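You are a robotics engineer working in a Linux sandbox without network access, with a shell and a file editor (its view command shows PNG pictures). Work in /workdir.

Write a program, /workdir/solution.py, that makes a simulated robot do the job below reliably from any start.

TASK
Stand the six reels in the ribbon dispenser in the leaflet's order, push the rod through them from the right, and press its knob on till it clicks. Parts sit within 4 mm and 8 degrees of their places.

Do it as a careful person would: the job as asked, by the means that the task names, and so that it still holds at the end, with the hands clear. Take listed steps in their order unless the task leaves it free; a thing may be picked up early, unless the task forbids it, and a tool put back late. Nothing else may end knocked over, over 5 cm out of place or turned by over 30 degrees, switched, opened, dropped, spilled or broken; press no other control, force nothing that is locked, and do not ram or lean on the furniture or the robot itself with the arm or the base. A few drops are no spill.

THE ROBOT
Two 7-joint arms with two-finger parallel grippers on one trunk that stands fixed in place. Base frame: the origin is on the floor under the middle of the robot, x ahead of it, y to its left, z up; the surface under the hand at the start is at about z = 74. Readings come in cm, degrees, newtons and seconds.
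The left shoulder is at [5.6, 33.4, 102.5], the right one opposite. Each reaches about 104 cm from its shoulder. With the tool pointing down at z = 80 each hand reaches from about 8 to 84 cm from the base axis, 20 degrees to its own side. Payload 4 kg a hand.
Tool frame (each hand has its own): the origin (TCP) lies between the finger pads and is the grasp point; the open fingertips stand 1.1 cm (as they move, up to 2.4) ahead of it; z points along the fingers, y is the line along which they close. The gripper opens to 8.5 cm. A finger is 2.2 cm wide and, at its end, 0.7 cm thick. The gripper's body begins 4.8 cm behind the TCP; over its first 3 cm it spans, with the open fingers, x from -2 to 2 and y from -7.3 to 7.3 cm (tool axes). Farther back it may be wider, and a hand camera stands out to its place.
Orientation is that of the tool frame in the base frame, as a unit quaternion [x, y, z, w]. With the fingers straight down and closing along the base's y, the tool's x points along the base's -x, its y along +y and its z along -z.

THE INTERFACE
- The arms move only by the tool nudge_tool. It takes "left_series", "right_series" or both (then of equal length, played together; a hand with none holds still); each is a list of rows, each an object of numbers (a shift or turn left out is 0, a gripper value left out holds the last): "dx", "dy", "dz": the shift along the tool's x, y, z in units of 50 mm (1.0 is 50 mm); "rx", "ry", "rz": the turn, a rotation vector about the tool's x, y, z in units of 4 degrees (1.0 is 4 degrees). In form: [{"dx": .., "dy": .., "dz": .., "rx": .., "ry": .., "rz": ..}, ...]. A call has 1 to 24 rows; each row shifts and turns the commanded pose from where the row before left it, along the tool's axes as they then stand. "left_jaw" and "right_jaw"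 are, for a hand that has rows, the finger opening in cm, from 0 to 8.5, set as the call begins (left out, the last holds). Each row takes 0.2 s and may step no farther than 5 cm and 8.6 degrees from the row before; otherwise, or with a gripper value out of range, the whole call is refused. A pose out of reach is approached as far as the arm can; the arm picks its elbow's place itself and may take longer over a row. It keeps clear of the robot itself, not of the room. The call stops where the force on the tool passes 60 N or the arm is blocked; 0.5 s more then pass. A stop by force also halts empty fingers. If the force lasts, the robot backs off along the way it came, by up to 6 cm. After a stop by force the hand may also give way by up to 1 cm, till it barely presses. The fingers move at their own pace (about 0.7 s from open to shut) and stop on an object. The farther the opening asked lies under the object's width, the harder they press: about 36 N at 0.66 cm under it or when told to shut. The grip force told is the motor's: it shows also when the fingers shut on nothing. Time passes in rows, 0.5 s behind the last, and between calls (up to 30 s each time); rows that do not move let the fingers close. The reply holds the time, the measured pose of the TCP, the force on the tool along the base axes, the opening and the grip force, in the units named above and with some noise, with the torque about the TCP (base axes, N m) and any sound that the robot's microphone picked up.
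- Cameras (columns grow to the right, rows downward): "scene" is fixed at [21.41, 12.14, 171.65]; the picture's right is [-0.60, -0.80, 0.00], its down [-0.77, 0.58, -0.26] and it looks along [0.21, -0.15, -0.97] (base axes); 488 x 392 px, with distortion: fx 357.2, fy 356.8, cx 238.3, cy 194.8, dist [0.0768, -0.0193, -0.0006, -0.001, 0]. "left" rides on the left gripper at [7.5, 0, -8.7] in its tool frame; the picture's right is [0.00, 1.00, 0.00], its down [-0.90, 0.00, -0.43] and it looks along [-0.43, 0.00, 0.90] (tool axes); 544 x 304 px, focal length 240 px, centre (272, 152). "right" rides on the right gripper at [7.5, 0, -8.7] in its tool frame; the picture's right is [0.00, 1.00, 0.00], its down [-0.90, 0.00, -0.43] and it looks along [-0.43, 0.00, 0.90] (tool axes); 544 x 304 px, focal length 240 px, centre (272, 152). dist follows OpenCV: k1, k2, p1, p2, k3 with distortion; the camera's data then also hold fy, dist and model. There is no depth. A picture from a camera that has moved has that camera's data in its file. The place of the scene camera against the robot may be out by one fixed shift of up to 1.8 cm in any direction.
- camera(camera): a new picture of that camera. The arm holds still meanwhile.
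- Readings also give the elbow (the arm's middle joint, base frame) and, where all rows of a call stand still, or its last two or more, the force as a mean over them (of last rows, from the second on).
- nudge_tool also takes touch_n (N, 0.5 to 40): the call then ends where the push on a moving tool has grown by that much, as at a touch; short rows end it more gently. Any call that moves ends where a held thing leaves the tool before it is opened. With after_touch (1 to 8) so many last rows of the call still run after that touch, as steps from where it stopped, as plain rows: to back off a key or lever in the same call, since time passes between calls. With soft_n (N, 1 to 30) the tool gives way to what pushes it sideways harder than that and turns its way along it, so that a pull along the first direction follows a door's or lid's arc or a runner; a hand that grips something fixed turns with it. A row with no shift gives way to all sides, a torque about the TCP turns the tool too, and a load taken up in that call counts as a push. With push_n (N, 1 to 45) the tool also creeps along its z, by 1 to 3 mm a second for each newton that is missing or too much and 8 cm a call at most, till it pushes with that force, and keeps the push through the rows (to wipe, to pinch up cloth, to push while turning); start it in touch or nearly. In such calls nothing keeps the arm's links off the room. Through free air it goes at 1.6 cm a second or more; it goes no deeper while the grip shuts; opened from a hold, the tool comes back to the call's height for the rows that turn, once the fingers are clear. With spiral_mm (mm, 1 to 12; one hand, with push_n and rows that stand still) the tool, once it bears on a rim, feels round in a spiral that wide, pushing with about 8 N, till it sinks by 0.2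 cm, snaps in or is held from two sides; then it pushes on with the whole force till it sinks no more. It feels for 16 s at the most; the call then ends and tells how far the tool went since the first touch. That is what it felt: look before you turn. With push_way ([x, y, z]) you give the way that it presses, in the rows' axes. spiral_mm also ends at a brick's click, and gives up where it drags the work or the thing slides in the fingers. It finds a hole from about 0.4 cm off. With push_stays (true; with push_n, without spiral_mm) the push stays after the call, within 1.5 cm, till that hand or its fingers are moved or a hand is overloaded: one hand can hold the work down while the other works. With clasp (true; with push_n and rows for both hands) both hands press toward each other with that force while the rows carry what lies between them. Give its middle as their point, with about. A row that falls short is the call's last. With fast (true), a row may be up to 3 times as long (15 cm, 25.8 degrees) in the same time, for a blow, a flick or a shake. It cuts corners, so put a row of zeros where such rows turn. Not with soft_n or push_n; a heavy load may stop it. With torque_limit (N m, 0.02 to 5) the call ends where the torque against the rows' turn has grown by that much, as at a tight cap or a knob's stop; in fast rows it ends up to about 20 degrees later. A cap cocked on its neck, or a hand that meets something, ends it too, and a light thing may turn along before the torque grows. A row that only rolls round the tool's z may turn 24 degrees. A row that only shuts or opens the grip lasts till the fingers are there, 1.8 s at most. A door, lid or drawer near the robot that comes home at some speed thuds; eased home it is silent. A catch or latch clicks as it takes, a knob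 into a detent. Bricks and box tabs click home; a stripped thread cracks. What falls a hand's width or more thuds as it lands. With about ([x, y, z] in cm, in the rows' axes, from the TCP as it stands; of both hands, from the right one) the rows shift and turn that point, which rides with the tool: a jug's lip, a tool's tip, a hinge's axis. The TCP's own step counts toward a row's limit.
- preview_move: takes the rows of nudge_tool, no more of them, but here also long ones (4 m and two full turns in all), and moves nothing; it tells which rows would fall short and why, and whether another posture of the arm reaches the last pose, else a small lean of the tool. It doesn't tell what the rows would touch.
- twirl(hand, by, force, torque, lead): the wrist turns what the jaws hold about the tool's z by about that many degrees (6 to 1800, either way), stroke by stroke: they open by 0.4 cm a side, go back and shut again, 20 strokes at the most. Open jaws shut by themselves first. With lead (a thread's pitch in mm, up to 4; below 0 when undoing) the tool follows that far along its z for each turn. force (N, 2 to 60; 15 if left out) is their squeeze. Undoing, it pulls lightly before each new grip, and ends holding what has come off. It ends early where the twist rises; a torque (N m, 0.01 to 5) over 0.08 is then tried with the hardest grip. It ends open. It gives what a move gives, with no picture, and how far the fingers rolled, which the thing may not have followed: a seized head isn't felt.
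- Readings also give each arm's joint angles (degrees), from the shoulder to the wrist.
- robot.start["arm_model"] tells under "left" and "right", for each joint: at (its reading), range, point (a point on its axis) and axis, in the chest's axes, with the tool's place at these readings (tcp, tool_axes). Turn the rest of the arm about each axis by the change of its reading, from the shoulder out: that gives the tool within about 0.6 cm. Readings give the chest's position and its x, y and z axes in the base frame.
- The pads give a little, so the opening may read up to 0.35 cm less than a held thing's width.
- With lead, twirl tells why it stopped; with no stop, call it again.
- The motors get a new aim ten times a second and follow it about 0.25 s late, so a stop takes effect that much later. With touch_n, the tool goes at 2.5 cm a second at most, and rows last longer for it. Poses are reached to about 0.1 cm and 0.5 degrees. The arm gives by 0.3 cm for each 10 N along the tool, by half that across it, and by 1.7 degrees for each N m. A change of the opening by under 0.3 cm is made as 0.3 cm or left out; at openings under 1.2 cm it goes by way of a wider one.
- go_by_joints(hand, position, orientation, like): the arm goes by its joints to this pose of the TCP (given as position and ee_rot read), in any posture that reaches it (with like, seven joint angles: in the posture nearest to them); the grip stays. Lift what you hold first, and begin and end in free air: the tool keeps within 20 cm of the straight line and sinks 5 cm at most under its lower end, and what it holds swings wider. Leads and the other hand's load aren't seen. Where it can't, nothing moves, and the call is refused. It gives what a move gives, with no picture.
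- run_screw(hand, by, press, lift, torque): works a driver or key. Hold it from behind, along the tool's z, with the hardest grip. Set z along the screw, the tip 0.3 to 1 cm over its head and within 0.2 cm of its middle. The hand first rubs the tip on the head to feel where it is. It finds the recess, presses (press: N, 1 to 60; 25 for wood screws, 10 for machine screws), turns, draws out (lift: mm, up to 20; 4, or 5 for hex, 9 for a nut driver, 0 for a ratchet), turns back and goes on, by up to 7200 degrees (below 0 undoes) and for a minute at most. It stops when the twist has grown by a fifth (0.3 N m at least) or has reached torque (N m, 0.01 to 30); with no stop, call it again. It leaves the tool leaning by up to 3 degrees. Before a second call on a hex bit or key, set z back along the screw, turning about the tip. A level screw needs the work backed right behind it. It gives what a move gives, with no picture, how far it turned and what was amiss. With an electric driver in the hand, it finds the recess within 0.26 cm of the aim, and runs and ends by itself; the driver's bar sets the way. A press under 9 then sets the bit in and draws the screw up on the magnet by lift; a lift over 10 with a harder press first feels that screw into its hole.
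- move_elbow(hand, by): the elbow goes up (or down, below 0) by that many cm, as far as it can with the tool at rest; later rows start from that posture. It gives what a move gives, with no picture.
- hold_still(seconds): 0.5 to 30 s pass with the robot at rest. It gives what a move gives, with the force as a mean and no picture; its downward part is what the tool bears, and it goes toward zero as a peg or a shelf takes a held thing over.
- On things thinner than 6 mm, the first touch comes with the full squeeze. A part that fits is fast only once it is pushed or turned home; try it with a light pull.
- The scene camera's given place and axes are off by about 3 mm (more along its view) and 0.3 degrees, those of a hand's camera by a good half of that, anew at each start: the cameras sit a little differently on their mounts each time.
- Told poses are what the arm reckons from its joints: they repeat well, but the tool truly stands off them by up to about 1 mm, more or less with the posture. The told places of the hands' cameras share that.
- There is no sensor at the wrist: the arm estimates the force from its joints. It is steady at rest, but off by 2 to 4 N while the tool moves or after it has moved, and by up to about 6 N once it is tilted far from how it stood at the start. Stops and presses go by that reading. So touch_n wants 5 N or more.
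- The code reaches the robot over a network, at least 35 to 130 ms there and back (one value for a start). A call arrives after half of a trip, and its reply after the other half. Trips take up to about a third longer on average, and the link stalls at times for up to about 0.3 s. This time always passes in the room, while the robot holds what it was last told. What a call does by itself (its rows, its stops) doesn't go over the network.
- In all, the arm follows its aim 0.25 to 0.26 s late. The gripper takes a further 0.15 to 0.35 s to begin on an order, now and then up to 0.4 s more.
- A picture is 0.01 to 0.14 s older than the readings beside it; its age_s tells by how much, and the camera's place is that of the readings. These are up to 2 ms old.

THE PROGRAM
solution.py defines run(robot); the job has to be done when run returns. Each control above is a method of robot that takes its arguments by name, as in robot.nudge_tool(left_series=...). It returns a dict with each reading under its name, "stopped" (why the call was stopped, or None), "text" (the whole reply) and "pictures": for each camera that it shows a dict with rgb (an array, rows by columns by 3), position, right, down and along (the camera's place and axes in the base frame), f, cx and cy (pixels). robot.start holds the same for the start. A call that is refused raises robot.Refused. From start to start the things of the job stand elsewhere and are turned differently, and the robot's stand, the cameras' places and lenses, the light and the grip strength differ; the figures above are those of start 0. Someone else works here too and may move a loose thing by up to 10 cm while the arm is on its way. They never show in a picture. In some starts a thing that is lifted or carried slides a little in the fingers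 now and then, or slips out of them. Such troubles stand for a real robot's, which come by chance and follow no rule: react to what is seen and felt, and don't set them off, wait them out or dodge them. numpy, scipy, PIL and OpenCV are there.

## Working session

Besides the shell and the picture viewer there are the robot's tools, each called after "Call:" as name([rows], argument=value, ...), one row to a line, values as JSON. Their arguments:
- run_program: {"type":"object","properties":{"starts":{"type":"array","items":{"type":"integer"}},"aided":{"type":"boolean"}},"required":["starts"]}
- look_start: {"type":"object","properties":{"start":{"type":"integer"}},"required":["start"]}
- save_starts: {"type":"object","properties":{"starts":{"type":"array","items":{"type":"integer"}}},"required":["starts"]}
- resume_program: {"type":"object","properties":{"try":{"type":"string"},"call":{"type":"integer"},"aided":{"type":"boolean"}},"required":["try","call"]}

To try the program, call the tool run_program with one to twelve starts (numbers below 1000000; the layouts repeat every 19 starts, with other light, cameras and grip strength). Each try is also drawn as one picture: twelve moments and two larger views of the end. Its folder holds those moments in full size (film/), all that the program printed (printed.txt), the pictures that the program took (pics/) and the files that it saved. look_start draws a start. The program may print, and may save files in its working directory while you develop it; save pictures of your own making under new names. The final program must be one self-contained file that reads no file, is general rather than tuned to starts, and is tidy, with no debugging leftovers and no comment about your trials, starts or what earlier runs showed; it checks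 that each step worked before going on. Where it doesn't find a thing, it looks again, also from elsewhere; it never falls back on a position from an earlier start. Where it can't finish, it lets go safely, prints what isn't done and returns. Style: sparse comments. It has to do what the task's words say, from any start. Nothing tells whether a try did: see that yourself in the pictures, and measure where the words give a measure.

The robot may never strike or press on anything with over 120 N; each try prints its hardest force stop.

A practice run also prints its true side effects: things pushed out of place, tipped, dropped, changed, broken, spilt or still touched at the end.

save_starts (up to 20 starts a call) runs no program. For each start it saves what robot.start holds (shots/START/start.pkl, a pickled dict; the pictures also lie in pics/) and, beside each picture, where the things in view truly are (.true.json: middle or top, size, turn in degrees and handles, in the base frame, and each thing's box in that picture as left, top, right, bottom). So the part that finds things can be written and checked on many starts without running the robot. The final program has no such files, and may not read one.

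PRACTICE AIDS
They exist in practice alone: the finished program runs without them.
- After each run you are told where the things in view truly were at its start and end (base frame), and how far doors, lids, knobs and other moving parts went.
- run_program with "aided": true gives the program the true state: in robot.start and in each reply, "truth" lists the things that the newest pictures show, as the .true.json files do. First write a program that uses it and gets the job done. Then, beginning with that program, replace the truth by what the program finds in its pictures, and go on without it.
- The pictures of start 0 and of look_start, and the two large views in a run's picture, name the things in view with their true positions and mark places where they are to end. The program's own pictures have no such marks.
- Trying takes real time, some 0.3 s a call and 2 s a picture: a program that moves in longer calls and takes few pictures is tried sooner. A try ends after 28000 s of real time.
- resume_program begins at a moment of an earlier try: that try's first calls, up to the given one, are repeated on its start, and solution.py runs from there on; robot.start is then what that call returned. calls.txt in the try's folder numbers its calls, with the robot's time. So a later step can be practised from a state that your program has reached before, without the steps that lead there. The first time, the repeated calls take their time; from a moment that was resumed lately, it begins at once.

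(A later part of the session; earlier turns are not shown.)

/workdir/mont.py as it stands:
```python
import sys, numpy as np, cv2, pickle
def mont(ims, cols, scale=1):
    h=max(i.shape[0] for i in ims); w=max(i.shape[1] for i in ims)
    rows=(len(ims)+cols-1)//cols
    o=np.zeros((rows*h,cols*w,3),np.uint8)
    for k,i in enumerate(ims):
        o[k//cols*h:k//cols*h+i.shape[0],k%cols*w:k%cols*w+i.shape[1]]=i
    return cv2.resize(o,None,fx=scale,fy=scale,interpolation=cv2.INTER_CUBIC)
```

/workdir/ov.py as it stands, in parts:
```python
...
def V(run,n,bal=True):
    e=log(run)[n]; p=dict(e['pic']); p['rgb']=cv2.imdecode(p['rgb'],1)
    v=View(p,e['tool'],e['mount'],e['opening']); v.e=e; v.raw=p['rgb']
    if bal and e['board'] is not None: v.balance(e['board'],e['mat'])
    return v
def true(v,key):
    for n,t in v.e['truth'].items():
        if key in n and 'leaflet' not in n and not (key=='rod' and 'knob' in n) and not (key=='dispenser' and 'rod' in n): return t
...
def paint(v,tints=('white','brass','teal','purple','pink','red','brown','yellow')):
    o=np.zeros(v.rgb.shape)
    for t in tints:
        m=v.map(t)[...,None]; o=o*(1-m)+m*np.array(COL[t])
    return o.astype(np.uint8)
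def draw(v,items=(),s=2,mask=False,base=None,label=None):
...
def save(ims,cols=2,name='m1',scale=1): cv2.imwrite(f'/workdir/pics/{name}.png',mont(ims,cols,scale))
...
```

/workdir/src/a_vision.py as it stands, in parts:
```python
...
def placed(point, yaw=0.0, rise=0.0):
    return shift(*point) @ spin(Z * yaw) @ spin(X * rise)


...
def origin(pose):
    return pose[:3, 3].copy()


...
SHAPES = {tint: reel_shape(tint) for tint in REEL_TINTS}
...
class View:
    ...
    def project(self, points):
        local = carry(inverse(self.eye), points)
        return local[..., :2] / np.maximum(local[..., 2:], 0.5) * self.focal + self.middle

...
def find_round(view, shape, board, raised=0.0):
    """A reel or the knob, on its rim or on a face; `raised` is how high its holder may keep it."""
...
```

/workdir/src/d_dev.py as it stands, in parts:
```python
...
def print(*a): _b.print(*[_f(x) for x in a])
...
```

```bash
cd /workdir && cat src/b_motion.py src/c_job.py src/d_dev.py build.sh ov.py
```

```text
DOWN = spin(Y * 180)
WRIST_BACK, WRIST_REACH = 31.0, 70.0
TRAVEL_Z = TABLE_Z + 15
OPEN = 8.5


class Trouble(Exception):
    """A step that did not work."""


def facing(point, yaw, pitch=0.0, lean=0.0):
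    """A tool pose: fingers down and rolled by `yaw`, then swung round y by `pitch` and round x by `lean`."""
    return shift(*point) @ spin((lean, pitch, 0)) @ spin(Z * yaw) @ DOWN


def back(distance):
    return shift(0, 0, -distance)


def apart(a, b):
    """The distance and the angle between two poses."""
    between = inverse(a) @ b
    return np.linalg.norm(origin(between)), np.linalg.norm(rotvec_of(between))


class Rig:
    def __init__(self, robot):
        self.robot, self.reply, self.heard = robot, robot.start, []
        self.left, self.right = Hand(self, "left"), Hand(self, "right")

    def nudge(self, **arguments):
        self.reply = self.robot.nudge_tool(**arguments)
        self.heard += [line for line in self.reply["text"].splitlines() if line.startswith("heard")]


class Hand:
    def __init__(self, rig, side):
        self.rig, self.side, self.sign = rig, side, 1 if side == "left" else -1
        self.shoulder = np.array(rig.reply["chest position"]) + rig.reply["arm_model"][side]["point"][1]
        self.aim, self.mount, self.mat_chroma = self.pose, MOUNT, np.array([0, -0.06])
        # What it holds, that thing's pose in the tool frame, and the tool's pose when taking it.
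        self.load = self.grip = self.taken_at = None

    def reading(self, name):
        return self.rig.reply[f"{self.side}_{name}"]

    @property
    def pose(self):
        return shift(*self.reading("position")) @ spin(Rotation.from_quat(self.reading("ee_rot")).as_rotvec(True))

    @property
    def opening(self):
        return self.reading("opening")

    @property
    def held(self):
        return self.pose @ self.grip

    def calibrate(self, picture):
        """Find how the camera sits on the hand from the open fingers in its picture."""
        view = View(picture, np.eye(4), MOUNT, self.opening)
        view.free[:] = 1
        pads, support = fit([view], PADS, np.eye(4), [0.12, 0.12, 0.17, 0.1, 0.1, 0.1], (8, 6, 4, 3, 2, 1.5), MOUNT)
        if support > 0.6:
            self.mount = inverse(pads) @ MOUNT

    def view(self, picture=None):
        picture = picture or self.rig.robot.camera(camera=self.side)["pictures"][self.side]
        return View(picture, self.pose, self.mount, self.opening)

    def angles(self, pose):
        """The inverse of `facing`, with the yaw inside this wrist's range."""
        swing = unit(np.cross(-Z, pose[:3, 2])) * np.degrees(np.arccos(np.clip(-pose[2, 2], -1, 1)))
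        return np.array([wrap(yaw_of(spin(-swing) @ pose), 140 * self.sign), swing[1], swing[0]])

    def stretch(self, pose):
        """How far the wrist would be beyond its easy reach."""
        return np.linalg.norm(carry(pose, -Z * WRIST_BACK) - self.shoulder) - WRIST_REACH

    def easy(self, frame, relative, swing=(0, -40, 0)):
        """`frame @ relative`, swung round the frame by as little of `swing` as the reach allows."""
        poses = [frame @ spin(np.multiply(swing, share)) @ relative for share in np.linspace(0, 1, 11)]
        return next((pose for pose in poses if self.stretch(pose) <= 0), min(poses, key=self.stretch))

    def move(self, *goals, jaw=None, step=4.5, rest=2, **options):
        """Go through the goals; tells whether nothing stopped the move."""
        path = [self.aim]
        for goal in goals or [self.aim]:
            start, way = origin(path[-1]), origin(goal) - origin(path[-1])
            angles, turn = self.angles(path[-1]), self.angles(goal) - self.angles(path[-1])
            count = int(max(np.linalg.norm(way) / step, np.linalg.norm(turn) / 7.5)) + 1
            path += [facing(start + way * k / count, *(angles + turn * k / count)) for k in range(1, count + 1)]
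        path += path[-1:] * rest
        if jaw is not None:
            options[f"{self.side}_jaw"] = jaw
        while len(path) > 1:
            steps = [inverse(a) @ b for a, b in zip(path[:24], path[1:25])]
            rows = [dict(zip(("dx", "dy", "dz", "rx", "ry", "rz"), map(float, np.r_[origin(s) / 5, rotvec_of(s) / 4])))
                    for s in steps]
            self.rig.nudge(**{f"{self.side}_series": rows}, **options)
            path = path[len(rows):]
            self.aim = self.pose if self.rig.reply["stopped"] else path[0]
            if self.rig.reply["stopped"]:
                return False
        return True

    def set_jaw(self, opening):
        self.move(jaw=opening, rest=0)

    def go(self, *goals, **options):
        """A move through free air that has to arrive."""
        for _ in range(3):
            if not self.move(*goals, **options):
                raise Trouble(f"the {self.side} hand was stopped: {self.rig.reply['stopped']}")
            distance, angle = apart(self.pose, goals[-1])
            if distance < 0.3 and angle < 1.2:
                return
            self.aim, goals = self.pose, goals[-1:]
        raise Trouble(f"the {self.side} hand can't reach {origin(goals[-1]).round()}")

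    def travel(self, goal, height=TRAVEL_Z, **options):
        """Go to a pose by way of a height that clears everything on the board."""
        lifted = [shift(0, 0, max(0, height - pose[2, 3])) @ pose for pose in (self.aim, goal)]
        self.go(*lifted, goal, **options)

    def trim(self, point, within):
        """Shift the hand till the held thing's origin is on a point."""
        for _ in range(6):
            error = point - origin(self.held)
            if np.hypot(error[0], error[2]) < within:
                break
            self.move(shift(*0.6 * error) @ self.aim)


REEL_GRIP = facing((0, 0, 3.5), 0)
KNOB_GRIP = facing((0, 0.4, fingertip(2) - 0.55), 270)
CRADLE_HEIGHT = 0.6
DROP = 1.0


class Job:
    def __init__(self, robot):
        self.rig = Rig(robot)
        self.left, self.right = self.rig.left, self.rig.right
        self.board = self.dispenser = self.order = None
        self.seen, self.seated = {}, set()
        self.threaded = self.snapped = False

    # Looking

    def look(self, hand):
        view = hand.view()
        hand.mat_chroma = view.balance(self.board, hand.mat_chroma)
        return view

    def park(self, hand):
        goal = facing((40, self.board[1, 3] + 43 * hand.sign, TABLE_Z + 28), 0)
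        if apart(hand.aim, goal)[0] > 1:
            hand.travel(goal, jaw=OPEN)

    def call_up(self, hand):
        """Make room for a hand, unless the other one is holding something."""
        other = self.right if hand is self.left else self.left
        if not other.load:
            self.park(other)
        return hand

    def overviews(self, hand):
        """Pictures of the board, the first from over its middle."""
        for x, y, height in ((3, 0, 31), (3, 20 * hand.sign, 27), (3, -15 * hand.sign, 27), (-5, 0, 31), (12, 0, 29)):
            hand.travel(hand.easy(self.board @ shift(x, y), facing((0, 0, height), 0, 10)), jaw=OPEN)
            yield self.look(hand)

    def slot(self, index):
        return shift(0, (2.5 - index) * SLOT_PITCH)

    def contents(self):
        return [(SHAPES[self.order[index]], self.slot(index)) for index in self.seated]

    def blockers(self):
        held = [(SHAPES[hand.load], hand.held) for hand in (self.left, self.right) if hand.load in SHAPES]
        return held + [(shape, self.dispenser @ pose) for shape, pose in self.contents()]

    def spot(self, view, name):
        if self.dispenser is not None:
            view.hide(carry(self.dispenser, np.vstack([solid.corners for solid in DISPENSER.solids])))
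        if name == "rod":
            return find_rod(view, self.board)
        return find_round(view, SHAPES[name], self.board, CRADLE_HEIGHT * (name == "knob"))

    def search(self, hand, name):
        for view in self.overviews(self.call_up(hand)):
            pose = self.spot(view, name)
            if pose is not None:
                return pose
        raise Trouble(f"can't find the {name}")

    def search_dispenser(self, hand):
        """Find the dispenser anywhere on the board; returns the picture that shows it."""
        centre = carry(self.board, (5, 0, HOLE_HEIGHT))
        for count, view in enumerate(self.overviews(self.call_up(hand))):
            yaws = np.arange(-90, 90, 2.5) if count else np.arange(-30, 31, 2.5)
            pose, support = find_dispenser([view], centre, 26, yaws, self.contents())
            if support > 0.5:
                self.dispenser = pose
                return view
        raise Trouble("can't find the dispenser")

    def track(self, views):
        """Bring the dispenser's pose up to date; returns how far it has moved, or None if it is lost."""
        pose, support = follow_dispenser(views, self.dispenser, self.blockers())
        if support < 0.55:
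            yaws = wrap(yaw_of(self.dispenser), 0, 180) + np.arange(-20, 21, 2.5)
            found = find_dispenser(views, origin(self.dispenser), 12, yaws, self.contents())
            pose, support = max(found, (pose, support), key=lambda item: item[1])
        if support < 0.45:
            return None
        moved = max(apart(self.dispenser @ shift(0, y), pose @ shift(0, y))[0] for y in (HALF_LENGTH, -HALF_LENGTH))
        self.dispenser = pose
        return moved

    def hover(self, hand, aim):
        """Go to the pose that `aim` gives for the dispenser where it now is; returns the picture from there."""
        for _ in range(4):
            hand.travel(aim(), jaw=None if hand.load else OPEN)
            view = self.look(hand)
            moved = self.track([view])
            if moved is None:
                if hand.load:
                    break
                self.search_dispenser(hand)
            elif moved < 1.5:
                return view
        raise Trouble("lost sight of the dispenser")

    # Getting ready

    def find_board(self):
        views = []
        for hand in (self.left, self.right):
            hand.calibrate(self.rig.reply["pictures"][hand.side])
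            views.append(hand.view(self.rig.reply["pictures"][hand.side]))
        for x, y in ((0, 0), (50, -15), (65, -15), (40, -15), (55, -35), (55, 5)):
            if x:
                self.right.travel(self.right.easy(shift(x, y, TABLE_Z), facing((0, 0, 33), 0)))
                views = views[-2:] + [self.right.view()]
            self.board, support = find_board(views, (50, -10, TABLE_Z + BOARD_HEIGHT))
            if support > 0.5:
                view = next(self.overviews(self.call_up(self.right)))
                self.board, support = find_board([view], origin(self.board))
                if support > 0.5:
                    return
        raise Trouble("can't find the board")

    def read_leaflet(self):
        hand = self.call_up(self.right)
        for y, distance in ((-11, 16), (-2, 14), (-20, 14), (-11, 11), (7, 14), (-29, 14), (-2, 10), (-20, 10)):
            frame = self.board @ shift(24, y, 5.5)
            hand.travel(hand.easy(frame, facing((0, 0, 0), 0, -25) @ back(distance), (0, -20, 0)), jaw=OPEN)
            view = hand.view()
            view.chroma -= hand.mat_chroma
            self.order = read_order(view, frame[2, 3])
            if self.order:
                return
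        raise Trouble("can't read the leaflet")

    def straighten(self):
        """Have the dispenser stand as in the leaflet: label to the front, with room at both ends."""
        hand = self.right
        for _ in range(4):
            place = inverse(self.board) @ self.dispenser
            if abs(yaw_of(place)) < 5 and 4.5 < place[0, 3] < 12.6 and -8 < place[1, 3] < 14:
                return
            self.call_up(hand)
            self.hover(hand, lambda: hand.easy(placed(origin(self.dispenser)), facing((0, 0, 12), 0)))
            place = inverse(self.board) @ self.dispenser
            flipped = abs(yaw_of(place)) > 90
            goal = self.board @ shift(np.clip(place[0, 3], 6.5, 10), np.clip(place[1, 3], -5, 11), HOLE_HEIGHT)
            grasp = self.dispenser @ facing((0, 0, -0.4), -90)
            if hand.stretch(grasp) > 1:
                goal = self.board @ shift(6.5, np.clip(place[1, 3], -5, 3), HOLE_HEIGHT) @ spin(Z * 180 * flipped)
                grasp = hand.easy(self.dispenser @ spin(Z * 180 * flipped), facing((0, 0, -0.4), -90), (35, 0, 0))
            self.take(hand, "dispenser", self.dispenser, grasp, OPEN, 2 * HALF_WIDTH)
            way = [shift(0, 0, 0.8) @ pose for pose in (self.dispenser, goal)]
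            if apart(self.dispenser, goal)[1] > 30 or apart(self.dispenser, goal)[0] > 5:
                middle = carry(self.board, (4, np.clip(place[1, 3], -3, 3), HOLE_HEIGHT))
                way = [self.dispenser, placed(middle, yaw_of(self.dispenser)), placed(middle, yaw_of(goal)), goal]
                way = [shift(0, 0, 4.5) @ pose for pose in way]
            hand.go(*(pose @ inverse(hand.grip) for pose in way), step=2)
            hand.taken_at = goal @ inverse(hand.grip)
            self.set_down(hand)
            self.dispenser = goal
        raise Trouble("can't set the dispenser straight")

    # Handling

    def take(self, hand, name, pose, grasp, jaw, width):
        hand.travel(grasp @ back(4), jaw=jaw)
        if not hand.move(grasp, step=1, touch_n=8):
            hand.go(grasp @ back(4))
            raise Trouble(f"the fingers met something beside the {name}")
        hand.set_jaw(width - 0.8)
        if not -0.35 < hand.opening - width < 0.2:
            self.release(hand, jaw)
            raise Trouble(f"missed the {name}")
        # The fingers have centred it and set it square.
        slip = origin(inverse(grasp) @ hand.pose) * (1, 0, 1)
        hand.load, hand.grip, hand.taken_at = name, shift(*-slip) @ inverse(grasp) @ pose, grasp

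    def release(self, hand, jaw, rise=4.5):
        hand.set_jaw(min(OPEN, jaw))
        hand.load = None
        hand.go(hand.aim @ back(rise), step=2)

    def set_down(self, hand):
        hand.move(shift(0, 0, -0.1) @ hand.taken_at, step=1, touch_n=8)
        self.release(hand, hand.opening + 1.7)

    def let_go(self):
        """Put back whatever is still held and lift the hands."""
        for hand in (self.left, self.right):
            if hand.load == "rod" and self.threaded:
                self.release(hand, 3.5)
            elif hand.load:
                hand.travel(shift(0, 0, 3) @ hand.taken_at)
                self.set_down(hand)
            hand.move(shift(0, 0, max(0, TRAVEL_Z - hand.aim[2, 3])) @ hand.aim)

    def close_in(self, hand, name, viewpoint):
        """Find a loose part and look at it from close by, till it is where it was expected."""
        pose = self.seen.pop(name, None)
        for _ in range(5):
            if pose is None:
                pose = self.search(hand, name)
            self.call_up(hand).travel(viewpoint(pose), jaw=OPEN)
            view = self.look(hand)
            expected, pose = pose, self.spot(view, name)
< truncated lines 340-382 >
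...in self.blockers() if other is not shape]
        pose, support = fit([view], shape, slot, [0.2, 0.3, 0.01, 0, 0, 3], (5, 3, 2),
                            blockers=[(DISPENSER, self.dispenser), *others])
        print("   stands", origin(inverse(slot) @ pose), apart(slot, pose), support)
        return support > 0.3 and apart(slot, pose)[0] < 0.45 and apart(slot, pose)[1] < 7

    # The rod

    def watch(self, y, yaw):
        """Where the left hand looks at a point on the dispenser's axis."""
        return self.left.easy(self.dispenser @ shift(0, y), facing((0, 0, 0), yaw, -12, -8) @ back(9.5), (-30, -25, 0))

    def take_rod(self):
        hand = self.right

        def viewpoint(pose, yaw=0):
            return hand.easy(shift(*carry(pose, -Y * 19)), facing((0, 0, 12), yaw))

        rod, view = self.close_in(hand, "rod", viewpoint)
        hand.travel(viewpoint(rod, -180))
        rod, support = fit([view, self.look(hand)], SHAPES["rod"], rod, [0.5, 0.5, 0.6, 2, 0, 2], (8, 6, 4, 3, 2, 1.5))
        print("   rod", origin(rod), yaw_of(rod), rise_of(rod), support)
        if support < 0.4:
            raise Trouble("can't see the rod well")
        point = carry(rod, -Y * (SHAFT_LENGTH + HANDLE_LENGTH - 1.5))
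        depth = np.clip(point[2] - ground(self.board, point) - 0.5, 0.5, 1.2)
        relative = facing(carry(inverse(rod), point), -270, 0, 15) @ back(fingertip(2 * HANDLE_RADIUS) - depth)
        self.take(hand, "rod", rod, rod @ relative, 3.5, 2 * HANDLE_RADIUS)

    def rod_at(self, y):
        return self.right.easy(self.dispenser @ shift(0, y), inverse(self.right.grip))

    def measure_rod(self):
        """Measure the held rod against the dispenser from two sides."""
        left, views = self.left, []
        for yaw in (0, 180) if left.angles(left.aim)[0] < 90 else (180, 0):
            left.go(self.watch(-HALF_LENGTH, yaw))
            views.append(self.look(left))
        if self.track(views) is None:
            raise Trouble("lost sight of the dispenser")
        blockers = [(shape, self.dispenser @ pose) for shape, pose in self.contents()]
        for view in views:
            pose, _ = fit([view], DISPENSER, self.dispenser, [0.1] * 6, (2, 1.5, 1.2), view.eye, blockers)
            view.eye = self.dispenser @ inverse(pose) @ view.eye
        blockers.append((DISPENSER, self.dispenser))
        starts = [self.right.pose @ spin(Y * droop) @ self.right.grip for droop in (0, -2, 2, -4, 4, -6, 6)]
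        rod, support = max((fit(views, SHAFT, start, [0.5, 0.3, 0.5, 2, 0, 2], (8, 6, 4, 3, 2, 1.5), blockers=blockers)
                            for start in starts), key=lambda found: found[1])
        r = inverse(self.dispenser) @ rod
        print("   rod to dispenser", origin(r), yaw_of(r), rise_of(r), support, "change", origin(inverse(self.right.held) @ rod))
        if support < 0.4:
            raise Trouble("can't see the rod's tip")
        self.right.grip = inverse(self.right.pose) @ rod
        return inverse(self.dispenser) @ rod

    def aim_rod(self, y):
        """Lay the rod along the dispenser's axis with its tip at y."""
        hand, axis = self.right, self.dispenser[:3, 1]
        for _ in range(8):
            skew = np.degrees(np.cross(hand.held[:3, 1], axis))
            if np.linalg.norm(skew) < 0.15:
                break
            pivot, gain = origin(hand.held), 1 if np.linalg.norm(skew) > 0.6 else 0.6
            error = carry(self.dispenser, Y * y) - pivot
            hand.move(shift(*pivot + gain * error) @ spin(gain * skew) @ shift(*-pivot) @ hand.aim, step=1)
        hand.trim(carry(self.dispenser, Y * y), 0.04)
        r = inverse(self.dispenser) @ hand.held
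        print("   aimed", _, origin(r), yaw_of(r), rise_of(r))

    def slide(self, hand, y, **options):
        """Move the held thing's origin along the dispenser's axis to y."""
        way = y - carry(inverse(self.dispenser), origin(hand.held))[1]
        return hand.move(shift(*self.dispenser[:3, 1] * way) @ hand.aim, step=0.5, **options)

    def feed_rod(self, y):
        """Push the tip on to y; tells whether it got there without shoving the dispenser."""
        free = self.slide(self.right, y, touch_n=12)
        moved = self.track([self.look(self.left)])
        r = inverse(self.dispenser) @ self.right.held
        print("   fed", y, free, moved, origin(r), yaw_of(r), rise_of(r))
        if moved is None:
            raise Trouble("lost sight of the dispenser")
        return carry(inverse(self.dispenser), origin(self.right.held))[1] > y - 0.45

    def thread_rod(self):
        left, right = self.left, self.right
        self.take_rod()
        right.go(shift(0, 0, 5) @ right.aim, step=1.5)
        self.hover(left, lambda: self.watch(0, 0) @ back(5))
        right.travel(shift(0, 0, 3) @ self.rod_at(-HALF_LENGTH - 2.5), height=0, step=3)
        right.go(self.rod_at(-HALF_LENGTH - 2.5), step=1.5)
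        for attempt in range(8):
            rod = self.measure_rod()
            self.aim_rod(-HALF_LENGTH - 0.8)
            if np.hypot(rod[0, 3], rod[2, 3]) > 0.15 or abs(rod[1, 3] + HALF_LENGTH + 0.8) > 0.5:
                continue
            if self.feed_rod(-HALF_LENGTH + 1.0):
                left.go(self.watch(6, 180 * (left.angles(left.aim)[0] > 90)))
                if all(self.feed_rod(y) for y in (-4, 3, 10.2, 11.9)):
                    self.slide(right, KNOB_SEAT - 0.05, touch_n=12)
                    self.threaded = True
                    return
            self.slide(right, -HALF_LENGTH - 1)
        raise Trouble("the rod doesn't go through")

    # The knob

    def take_knob(self):
        hand = self.left

        def viewpoint(pose, yaw=90):
            return hand.easy(placed(origin(pose), yaw_of(self.board)), facing((0, 0, 8), yaw))

        knob, view = self.close_in(hand, "knob", viewpoint)
        views = [view]
        for yaw in (180, 270):
            hand.go(viewpoint(knob, yaw))
            views.append(self.look(hand))
        knob = placed(origin(knob), yaw_of(self.board))
        knob, support = fit(views, SHAPES["knob"], knob, [0.4, 0.4, 0.4, 3, 0, 4], (8, 6, 4, 3, 2, 1.5))
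        print("   knob", origin(knob), yaw_of(knob), rise_of(knob), support)
        if support < 0.5:
            raise Trouble("can't see the knob well")
        self.take(hand, "knob", knob, knob @ KNOB_GRIP, 3.4, 2 * KNOB_RADIUS)
        self.knob_check()

    def knob_check(self):
        hand = self.left
        view = self.look(hand)
        held, support = fit([view], SHAPES["knob"], hand.held, [0.05, 0.01, 0.5, 0, 0, 0], (8, 6, 4, 3, 2))
        print("   knob in hand", origin(inverse(hand.held) @ held), support)
        return view

    def press_knob(self):
        hand = self.left
        self.take_knob()

        def knob_at(y):
            return hand.easy(self.dispenser @ shift(0, y), inverse(hand.grip))

        hand.travel(knob_at(KNOB_SEAT + 4), height=TABLE_Z + 10, step=3)
        view = self.knob_check()
        pose, support = fit([view], DISPENSER, self.dispenser, [0.2, 0.2, 0.2, 0, 0, 0.3], (3, 2, 1.5, 1.2),
                            blockers=self.blockers())
        print("   dispenser from the end", origin(inverse(self.dispenser) @ pose), support)
        for x, z in ((0, 0), (0, 0.15), (0, -0.15), (0.15, 0), (-0.15, 0), (0, 0.3), (0, -0.3)):
            hand.go(knob_at(KNOB_SEAT + 1.6))
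            hand.trim(carry(pose, (x, KNOB_SEAT + 1.6, z)), 0.04)
            free = self.slide(hand, KNOB_SEAT + 0.2, touch_n=6)
            print("   knob on", x, z, free, origin(inverse(self.dispenser) @ hand.held), hand.reading("force"))
            if carry(inverse(self.dispenser), origin(hand.held))[1] > KNOB_SEAT + 0.5:
                continue
            self.rig.heard.clear()
            start = hand.aim
            while not self.snapped and np.dot(hand.reading("force"), self.dispenser[:3, 1]) < 30 and apart(start, hand.aim)[0] < 5:
                hand.move(shift(*self.dispenser[:3, 1] * -0.4) @ hand.aim, step=0.25)
                self.snapped = any("snap" in sound or "click" in sound for sound in self.rig.heard)
                print("   press", hand.reading("force"), self.rig.heard)
            hand.move(start, step=0.5)
            if self.snapped:
                self.release(hand, 3.4)
                self.release(self.right, 3.4)
                return
        raise Trouble("the knob doesn't click on")

    # The whole job

    def work(self):
        if self.board is None:
            self.find_board()
        if self.order is None:
            self.read_leaflet()
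        view = self.search_dispenser(self.right)
        self.seen = {name: self.spot(view, name) for name in SHAPES}
        self.straighten()
        for index in range(6):
            if index not in self.seated:
                self.stand_reel(index)
        self.thread_rod()
        self.press_knob()
        for hand in (self.left, self.right):
            self.park(hand)


def run(robot):
    job = Job(robot)
    for _ in range(3):
        try:
            job.work()
            return
        except Trouble as trouble:
            print("Trouble:", trouble)
            job.let_go()


# ---- development tail ----
import pickle as _pk, time as _time, traceback as _tb
np.set_printoptions(suppress=True, precision=2, linewidth=200)
_run, _log, _T, _job = run, [], {}, [None]
def _f(x):
    if isinstance(x, np.ndarray) and x.shape == (4, 4): return f"{origin(x)} yaw {yaw_of(x):.1f} rise {rise_of(x):.1f}"
    if isinstance(x, (tuple, list)): return "(" + ", ".join(map(_f, x)) + ")"
    if isinstance(x, (float, np.floating)): return f"{x:.2f}"
    if isinstance(x, Hand): return x.side
    if isinstance(x, View): return f"v{x.n}"
    return str(x) if not callable(x) else ""
import builtins as _b
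def print(*a): _b.print(*[_f(x) for x in a])
def _true(key):
    for n, t in _T.items():
        if key in n and "leaflet" not in n and not (key == "rod" and "knob" in n) and not (key == "dispenser" and "rod" in n): return f"TRUE {t['centre']} {t['yaw']} {t['tilt']}"
    return ""
def _wrap(owner, name, show=None):
    old = getattr(owner, name) if owner else globals()[name]
    def new(*a, **k):
        if show is None: print(f"[{_calls[0]}] {name}", *a[1:3])
        r = old(*a, **k)
        if show: print(f"   {name}", *show(a, r))
        return r
    setattr(owner, name, new) if owner else globals().__setitem__(name, new)
_calls = [0]
class _Robot:
    def __init__(s, r): s.r = r; s.start = r.start; s.Refused = r.Refused
    def __getattr__(s, n):
        f = getattr(s.r, n)
        def g(**k):
            _calls[0] += 1
            r = f(**k)
            for t in r.get("truth", None) or []: _T[t["name"]] = t
            extra = [l for l in r["text"].split("\n") if l.startswith(("heard", "stopped")) or "short" in l or "reach" in l]
            if extra: _b.print(f"      !{_calls[0]}", [e[:170] for e in extra])
            return r
        return g
_view = Hand.view
def _v(self, picture=None):
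    picture = picture or self.rig.robot.camera(camera=self.side)["pictures"][self.side]
    v = _view(self, picture); v.n = len(_log); j = _job[0]
    _log.append(dict(pic=dict(rgb=cv2.imencode(".png", np.asarray(picture["rgb"]))[1], f=picture["f"], cx=picture["cx"], cy=picture["cy"]), tool=self.pose, mount=self.mount, opening=self.opening, side=self.side, mat=self.mat_chroma, call=_calls[0],
                     truth=dict(_T), board=j.board, dispenser=j.dispenser, seated=set(j.seated), order=j.order, held={h.side: (h.load, h.held) for h in (j.left, j.right) if h.load}))
    return v
Hand.view = _v
_init = Job.__init__
def _i(self, robot): _job[0] = self; _init(self, robot)
Job.__init__ = _i
for _n in ("read_leaflet", "straighten", "stand_reel", "thread_rod", "take_rod", "take_knob", "press_knob", "search", "search_dispenser", "take", "let_go"):
    if hasattr(Job, _n): _wrap(Job, _n)
_wrap(Job, "spot", lambda a, r: (a[1], a[2], r, _true(a[2])))
_wrap(None, "find_board", lambda a, r: (a[0], r, _true("board")))
_wrap(None, "find_dispenser", lambda a, r: (a[0], r, _true("dispenser")))
_wrap(None, "follow_dispenser", lambda a, r: (a[0], r, _true("dispenser")))
_wrap(None, "read_order", lambda a, r: (a[0], r))
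def run(robot):
    t = _time.process_time()
    try: _run(_Robot(robot))
    except Exception: _b.print(_tb.format_exc())
    finally:
        _pk.dump(_log, open("views.pkl", "wb")); _b.print("cpu", round(_time.process_time() - t), "views", len(_log), "END", "snapped" if _job[0].snapped else "NOT DONE")
#!/bin/bash
cd /workdir
if [ "$1" = final ]; then cat src/a_vision.py src/b_motion.py src/c_job.py > solution.py; else cat src/a_vision.py src/b_motion.py src/c_job.py src/d_dev.py > solution.py; fi
python3 -c "import ast,sys; ast.parse(open('solution.py').read())" && python3 -c "import solution"
import sys,pickle,glob,time,json
import numpy as np, cv2
from mont import mont
_src=''.join(open(f'/workdir/src/{n}.py').read() for n in ('a_vision','b_motion','c_job'))
exec(compile(_src,'sol','exec'),globals())
np.set_printoptions(suppress=True,precision=2,linewidth=200)
_L={}
def log(run):
    if run not in _L: _L[run]=pickle.load(open(glob.glob(f'/workdir/runs/{run:03d}_*/views.pkl')[0],'rb'))
    return _L[run]
def V(run,n,bal=True):
    e=log(run)[n]; p=dict(e['pic']); p['rgb']=cv2.imdecode(p['rgb'],1)
    v=View(p,e['tool'],e['mount'],e['opening']); v.e=e; v.raw=p['rgb']
    if bal and e['board'] is not None: v.balance(e['board'],e['mat'])
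    return v
def true(v,key):
    for n,t in v.e['truth'].items():
        if key in n and 'leaflet' not in n and not (key=='rod' and 'knob' in n) and not (key=='dispenser' and 'rod' in n): return t
COL=dict(teal=(200,200,0),purple=(255,0,130),pink=(200,150,255),red=(0,0,255),brown=(30,70,140),yellow=(0,255,255),brass=(0,140,0),white=(255,255,255))
def paint(v,tints=('white','brass','teal','purple','pink','red','brown','yellow')):
    o=np.zeros(v.rgb.shape)
    for t in tints:
        m=v.map(t)[...,None]; o=o*(1-m)+m*np.array(COL[t])
    return o.astype(np.uint8)
def draw(v,items=(),s=2,mask=False,base=None,label=None):
    im=v.raw[:,:,::-1].copy() if base is None else base.copy()
    if mask: im[v.free==0,2]=np.minimum(im[v.free==0,2],200)+50
    im=cv2.resize(im,None,fx=s,fy=s,interpolation=cv2.INTER_CUBIC)
    for sh,pose,*bl in items:
        for part in sh.parts:
            for q in seen_outline(v,sh,part,pose,*bl)[1]: cv2.circle(im,tuple(((q+.5)*s*16).astype(int)),12,(0,255,0),-1,cv2.LINE_AA,4)
    if label is not None: cv2.putText(im,str(label),(5,15),0,.5,(0,255,255))
    return im
def save(ims,cols=2,name='m1',scale=1): cv2.imwrite(f'/workdir/pics/{name}.png',mont(ims,cols,scale))
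if __name__=='__main__':
    r=int(sys.argv[1]); ns=[int(a) for a in sys.argv[2:] if a!='p']
    if 'p' in sys.argv: save(sum(([draw(V(r,n),s=1.5,label=n),draw(V(r,n),s=1.5,base=paint(V(r,n)))] for n in ns),[]))
    else: save([draw(V(r,n),s=1,label=n) for n in ns],3)
```

```bash
cd /workdir && sed -n 195,262p src/c_job.py; cat runs/011*/printed.txt | head -120
```

```text
            hand.move(shift(0, 0, max(0, TRAVEL_Z - hand.aim[2, 3])) @ hand.aim)

    def close_in(self, hand, name, viewpoint):
        """Find a loose part and look at it from close by, till it is where it was expected."""
        pose = self.seen.pop(name, None)
        for _ in range(5):
            if pose is None:
                pose = self.search(hand, name)
            self.call_up(hand).travel(viewpoint(pose), jaw=OPEN)
            view = self.look(hand)
            expected, pose = pose, self.spot(view, name)
            if pose is not None and apart(viewpoint(pose), viewpoint(expected))[0] < 2:
                return pose, view
        raise Trouble(f"can't get a good look at the {name}")

    # The reels

    def handiest(self, *poses):
        return min((self.right, self.left), key=lambda hand: sum(max(0, hand.stretch(pose @ REEL_GRIP) + 12) ** 2
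                                                                 for pose in poses))

    def stand_reel(self, index):
        name = self.order[index]
        if self.seen.get(name) is None:
            self.seen[name] = self.search(self.right, name)
        hand = self.handiest(self.seen[name], self.dispenser @ self.slot(index))
        reel, _ = self.close_in(hand, name, lambda pose: hand.easy(shift(*origin(pose)), REEL_GRIP @ back(6)))
        if rise_of(reel) > 45:
            raise Trouble(f"the {name} reel lies flat")
        reel = placed(origin(reel), wrap(yaw_of(reel), 70 * hand.sign, 180))
        self.take(hand, name, reel, hand.easy(reel, REEL_GRIP), 4.0, REEL_WIDTH)
        hand.grip = inverse(REEL_GRIP) @ shift(*(origin(hand.grip) - origin(inverse(REEL_GRIP))) * (-1, 1, -1))

        def over(height):
            return hand.easy(shift(0, 0, height) @ self.dispenser @ self.slot(index), inverse(hand.grip))

        view = self.hover(hand, lambda: over(6.5))
        held, support = fit([view], SHAPES[name], hand.held, [0.5, 0.05, 0.5, 0, 0, 0], (10, 7, 4, 3, 2))
        print("   in hand", origin(inverse(hand.held) @ held), support)
        if hand.opening < REEL_WIDTH - 0.4:
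            hand.load = None
            raise Trouble(f"the {name} reel has slipped out")
        hand.go(over(5.5))
        if not hand.move(over(DROP), step=1, touch_n=8):
            raise Trouble(f"the {name} reel doesn't go into its slot")
        self.release(hand, REEL_WIDTH + 0.5)
        view = self.hover(hand, lambda: over(6.5))
        if not self.stands(view, index):
            raise Trouble(f"the {name} reel doesn't stand in its slot")
        self.seated.add(index)

    def stands(self, view, index):
        shape, slot = SHAPES[self.order[index]], self.dispenser @ self.slot(index)
        others = [(other, pose) for other, pose in self.blockers() if other is not shape]
        pose, support = fit([view], shape, slot, [0.2, 0.3, 0.01, 0, 0, 3], (5, 3, 2),
                            blockers=[(DISPENSER, self.dispenser), *others])
        print("   stands", origin(inverse(slot) @ pose), apart(slot, pose), support)
        return support > 0.3 and apart(slot, pose)[0] < 0.45 and apart(slot, pose)[1] < 7

    # The rod

    def watch(self, y, yaw):
        """Where the left hand looks at a point on the dispenser's axis."""
        return self.left.easy(self.dispenser @ shift(0, y), facing((0, 0, 0), yaw, -12, -8) @ back(9.5), (-30, -25, 0))

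    def take_rod(self):
        hand = self.right

   find_board (v0, v1) ([46.47 -9.12 74.54] yaw 0.1 rise -0.0, 0.69) 
   find_board (v2) ([46.43 -9.   74.55] yaw 0.1 rise -0.0, 0.78) TRUE [46.4, -9.0, 75.3] -90.0 0
[3] read_leaflet
   read_order v3 (white, teal, yellow, pink, brown, purple)
[5] search_dispenser right
   find_dispenser (v4) ([55.41 -5.56 78.45] yaw 0.0 rise 0.0, 0.65) TRUE [55.4, -5.5, 77.3] -90.0 0
   spot v4 white [ 36.84 -28.96  77.25] yaw -3.7 rise 0.0 TRUE [37.1, -28.8, 77.3] 0.0 90
   spot v4 brown [ 37.1  -23.76  77.25] yaw -0.5 rise 0.0 TRUE [37.1, -23.6, 77.3] 0.0 90
   spot v4 pink [36.98  5.62 77.25] yaw 1.3 rise -0.0 TRUE [37.1, 5.6, 77.3] 0.0 90
   spot v4 purple [36.99 10.84 77.25] yaw 2.4 rise -0.0 TRUE [37.1, 10.8, 77.3] 0.0 90
   spot v4 teal [36.98 15.94 77.25] yaw 0.8 rise 0.0 TRUE [37.1, 16.0, 77.3] 0.0 90
   spot v4 yellow [ 37.19 -34.13  77.25] yaw 0.2 rise -0.0 TRUE [37.1, -34.0, 77.3] 0.0 90
   spot v4 knob [44.75 11.25 75.65] yaw 86.7 rise 90.0 TRUE [44.8, 11.0, 76.2] 160.0 93
   spot v4 rod [44.85  0.44 76.4 ] yaw 0.1 rise -0.1 TRUE [44.9, -13.4, 76.6] -180.0 90
[7] straighten
[7] stand_reel 0
   spot v5 white [ 37.33 -28.83  77.25] yaw 0.0 rise 0.0 TRUE [37.1, -28.8, 77.3] 0.0 90
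[9] take right white
   follow_dispenser (v6) ([55.45 -5.53 78.46] yaw 0.1 rise -0.0, 0.69) TRUE [55.4, -5.5, 77.3] -90.0 0
   in hand [ 0.02 -0.01 -0.65] 0.35
   follow_dispenser (v7) ([55.44 -5.53 78.47] yaw 0.0 rise -0.0, 0.63) TRUE [55.4, -5.5, 77.3] -90.0 0
   stands [0.21 0.01 0.  ] (0.21, 0.25) 0.81
[20] stand_reel 1
   spot v8 teal [37.39 15.93 77.25] yaw 2.3 rise 0.0 TRUE [37.1, 16.0, 77.3] 0.0 90
[22] take right teal
   follow_dispenser (v9) ([55.42 -5.52 78.47] yaw 0.0 rise -0.0, 0.66) TRUE [55.4, -5.5, 77.3] -90.0 0
   in hand [ 0.17 -0.06 -0.92] 0.58
   follow_dispenser (v10) ([55.44 -5.49 78.48] yaw 0.1 rise -0.0, 0.71) TRUE [55.4, -5.5, 77.3] -90.0 0
   stands [-0.43  0.01 -0.  ] (0.43, 0.04) 0.54
[33] stand_reel 2
   spot v11 yellow [ 36.58 -34.08  77.25] yaw 0.3 rise 0.0 TRUE [37.1, -34.0, 77.3] 0.0 90
[35] take right yellow
   follow_dispenser (v12) ([55.42 -5.5  78.48] yaw -0.0 rise -0.0, 0.65) TRUE [55.4, -5.5, 77.3] -90.0 0
   in hand [-0.06  0.02  0.08] 0.40
   follow_dispenser (v13) ([55.45 -5.49 78.48] yaw 0.1 rise -0.0, 0.64) TRUE [55.4, -5.5, 77.3] -90.0 0
   stands [-0.48  0.05 -0.  ] (0.49, 1.50) 0.28
Trouble: the yellow reel doesn't stand in its slot
[46] let_go
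[48] search_dispenser right
   find_dispenser (v14) ([55.45 -5.52 78.45] yaw -0.0 rise 0.0, 0.65) TRUE [55.4, -5.5, 77.3] -90.0 0
   spot v14 white [73.29  6.96 76.65] yaw 44.9 rise 0.0 TRUE [55.3, 3.0, 78.4] 0.0 90
   spot v14 brown [ 37.1  -23.69  77.25] yaw -1.3 rise 0.0 TRUE [37.1, -23.6, 77.3] 0.0 90
   spot v14 pink [37.02  5.68 77.25] yaw 0.7 rise -0.0 TRUE [37.1, 5.6, 77.3] 0.0 90
   spot v14 purple [36.99 10.86 77.25] yaw 2.4 rise -0.0 TRUE [37.1, 10.8, 77.3] 0.0 90
   spot v14 teal None TRUE [55.3, -0.4, 78.4] 0.0 90
   spot v14 yellow None TRUE [55.6, -3.7, 78.5] 0.0 90
   spot v14 knob [44.8  11.22 75.65] yaw 83.1 rise 90.0 TRUE [44.8, 11.0, 76.2] 160.0 93
   spot v14 rod [44.89  0.48 76.37] yaw 0.0 rise -0.1 TRUE [44.9, -13.4, 76.6] -180.0 90
[50] straighten
[50] stand_reel 2
[50] search right yellow
   spot v15 yellow None TRUE [55.6, -3.7, 78.5] 0.0 90
   spot v16 yellow None TRUE [55.6, -3.7, 78.5] 0.0 90
   spot v17 yellow None TRUE [55.6, -3.7, 78.5] 0.0 90
   spot v18 yellow None TRUE [55.6, -3.7, 78.5] 0.0 90
   spot v19 yellow None TRUE [55.6, -3.7, 78.5] 0.0 90
Trouble: can't find the yellow
[60] let_go
[62] search_dispenser right
   find_dispenser (v20) ([55.42 -5.52 78.45] yaw -0.1 rise 0.0, 0.74) TRUE [55.4, -5.5, 77.3] -90.0 0
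   spot v20 white [73.15  7.37 76.65] yaw 11.6 rise 0.0 TRUE [55.3, 3.0, 78.4] 0.0 90
   spot v20 brown [ 37.06 -23.68  77.25] yaw -0.5 rise 0.0 TRUE [37.1, -23.6, 77.3] 0.0 90
   spot v20 pink [37.03  5.75 77.25] yaw 3.3 rise -0.0 TRUE [37.1, 5.6, 77.3] 0.0 90
   spot v20 purple [37.   10.89 77.25] yaw 2.7 rise -0.0 TRUE [37.1, 10.8, 77.3] 0.0 90
   spot v20 teal None TRUE [55.3, -0.4, 78.4] 0.0 90
   spot v20 yellow None TRUE [55.6, -3.7, 78.5] 0.0 90
   spot v20 knob [44.75 11.28 75.65] yaw 84.9 rise 90.0 TRUE [44.8, 11.0, 76.2] 160.0 93
   spot v20 rod [44.84  0.55 76.36] yaw 0.1 rise -0.1 TRUE [44.9, -13.4, 76.6] -180.0 90
[64] straighten
[64] stand_reel 2
[64] search right yellow
   spot v21 yellow None TRUE [55.6, -3.7, 78.5] 0.0 90
   spot v22 yellow None TRUE [55.6, -3.7, 78.5] 0.0 90
   spot v23 yellow None TRUE [55.6, -3.7, 78.5] 0.0 90
   spot v24 yellow None TRUE [55.6, -3.7, 78.5] 0.0 90
   spot v25 yellow None TRUE [55.6, -3.7, 78.5] 0.0 90
Trouble: can't find the yellow
[74] let_go
cpu 11 views 26 END NOT DONE
```

```bash
cd /workdir && cat > t4.py <<'E'
from ov import *
ims=[]
for n,name in ((5,'white'),(8,'teal'),(11,'yellow')):
    v=V(11,n); t=true(v,name); P=placed(t['centre'])
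    p=find_round(v,SHAPES[name],v.e['board'])
    c=v.project(origin(P)).astype(int)
    for base in (None,paint(v)):
        im=draw(v,[(SHAPES[name],P)],s=4,base=base)
        y0=max(0,c[1]*4-300); ims.append(im[y0:y0+600,c[0]*4-250:c[0]*4+250])
    print(name,origin(p),t['centre'],c)
save(ims[::2]+ims[1::2],3)
E
python3 t4.py
```

```text
white [ 37.33 -28.83  77.25] [37.1, -28.8, 77.3] [273 143]
teal [37.39 15.93 77.25] [37.1, 16.0, 77.3] [272 140]
yellow [ 36.58 -34.08  77.25] [37.1, -34.0, 77.3] [272 138]
```

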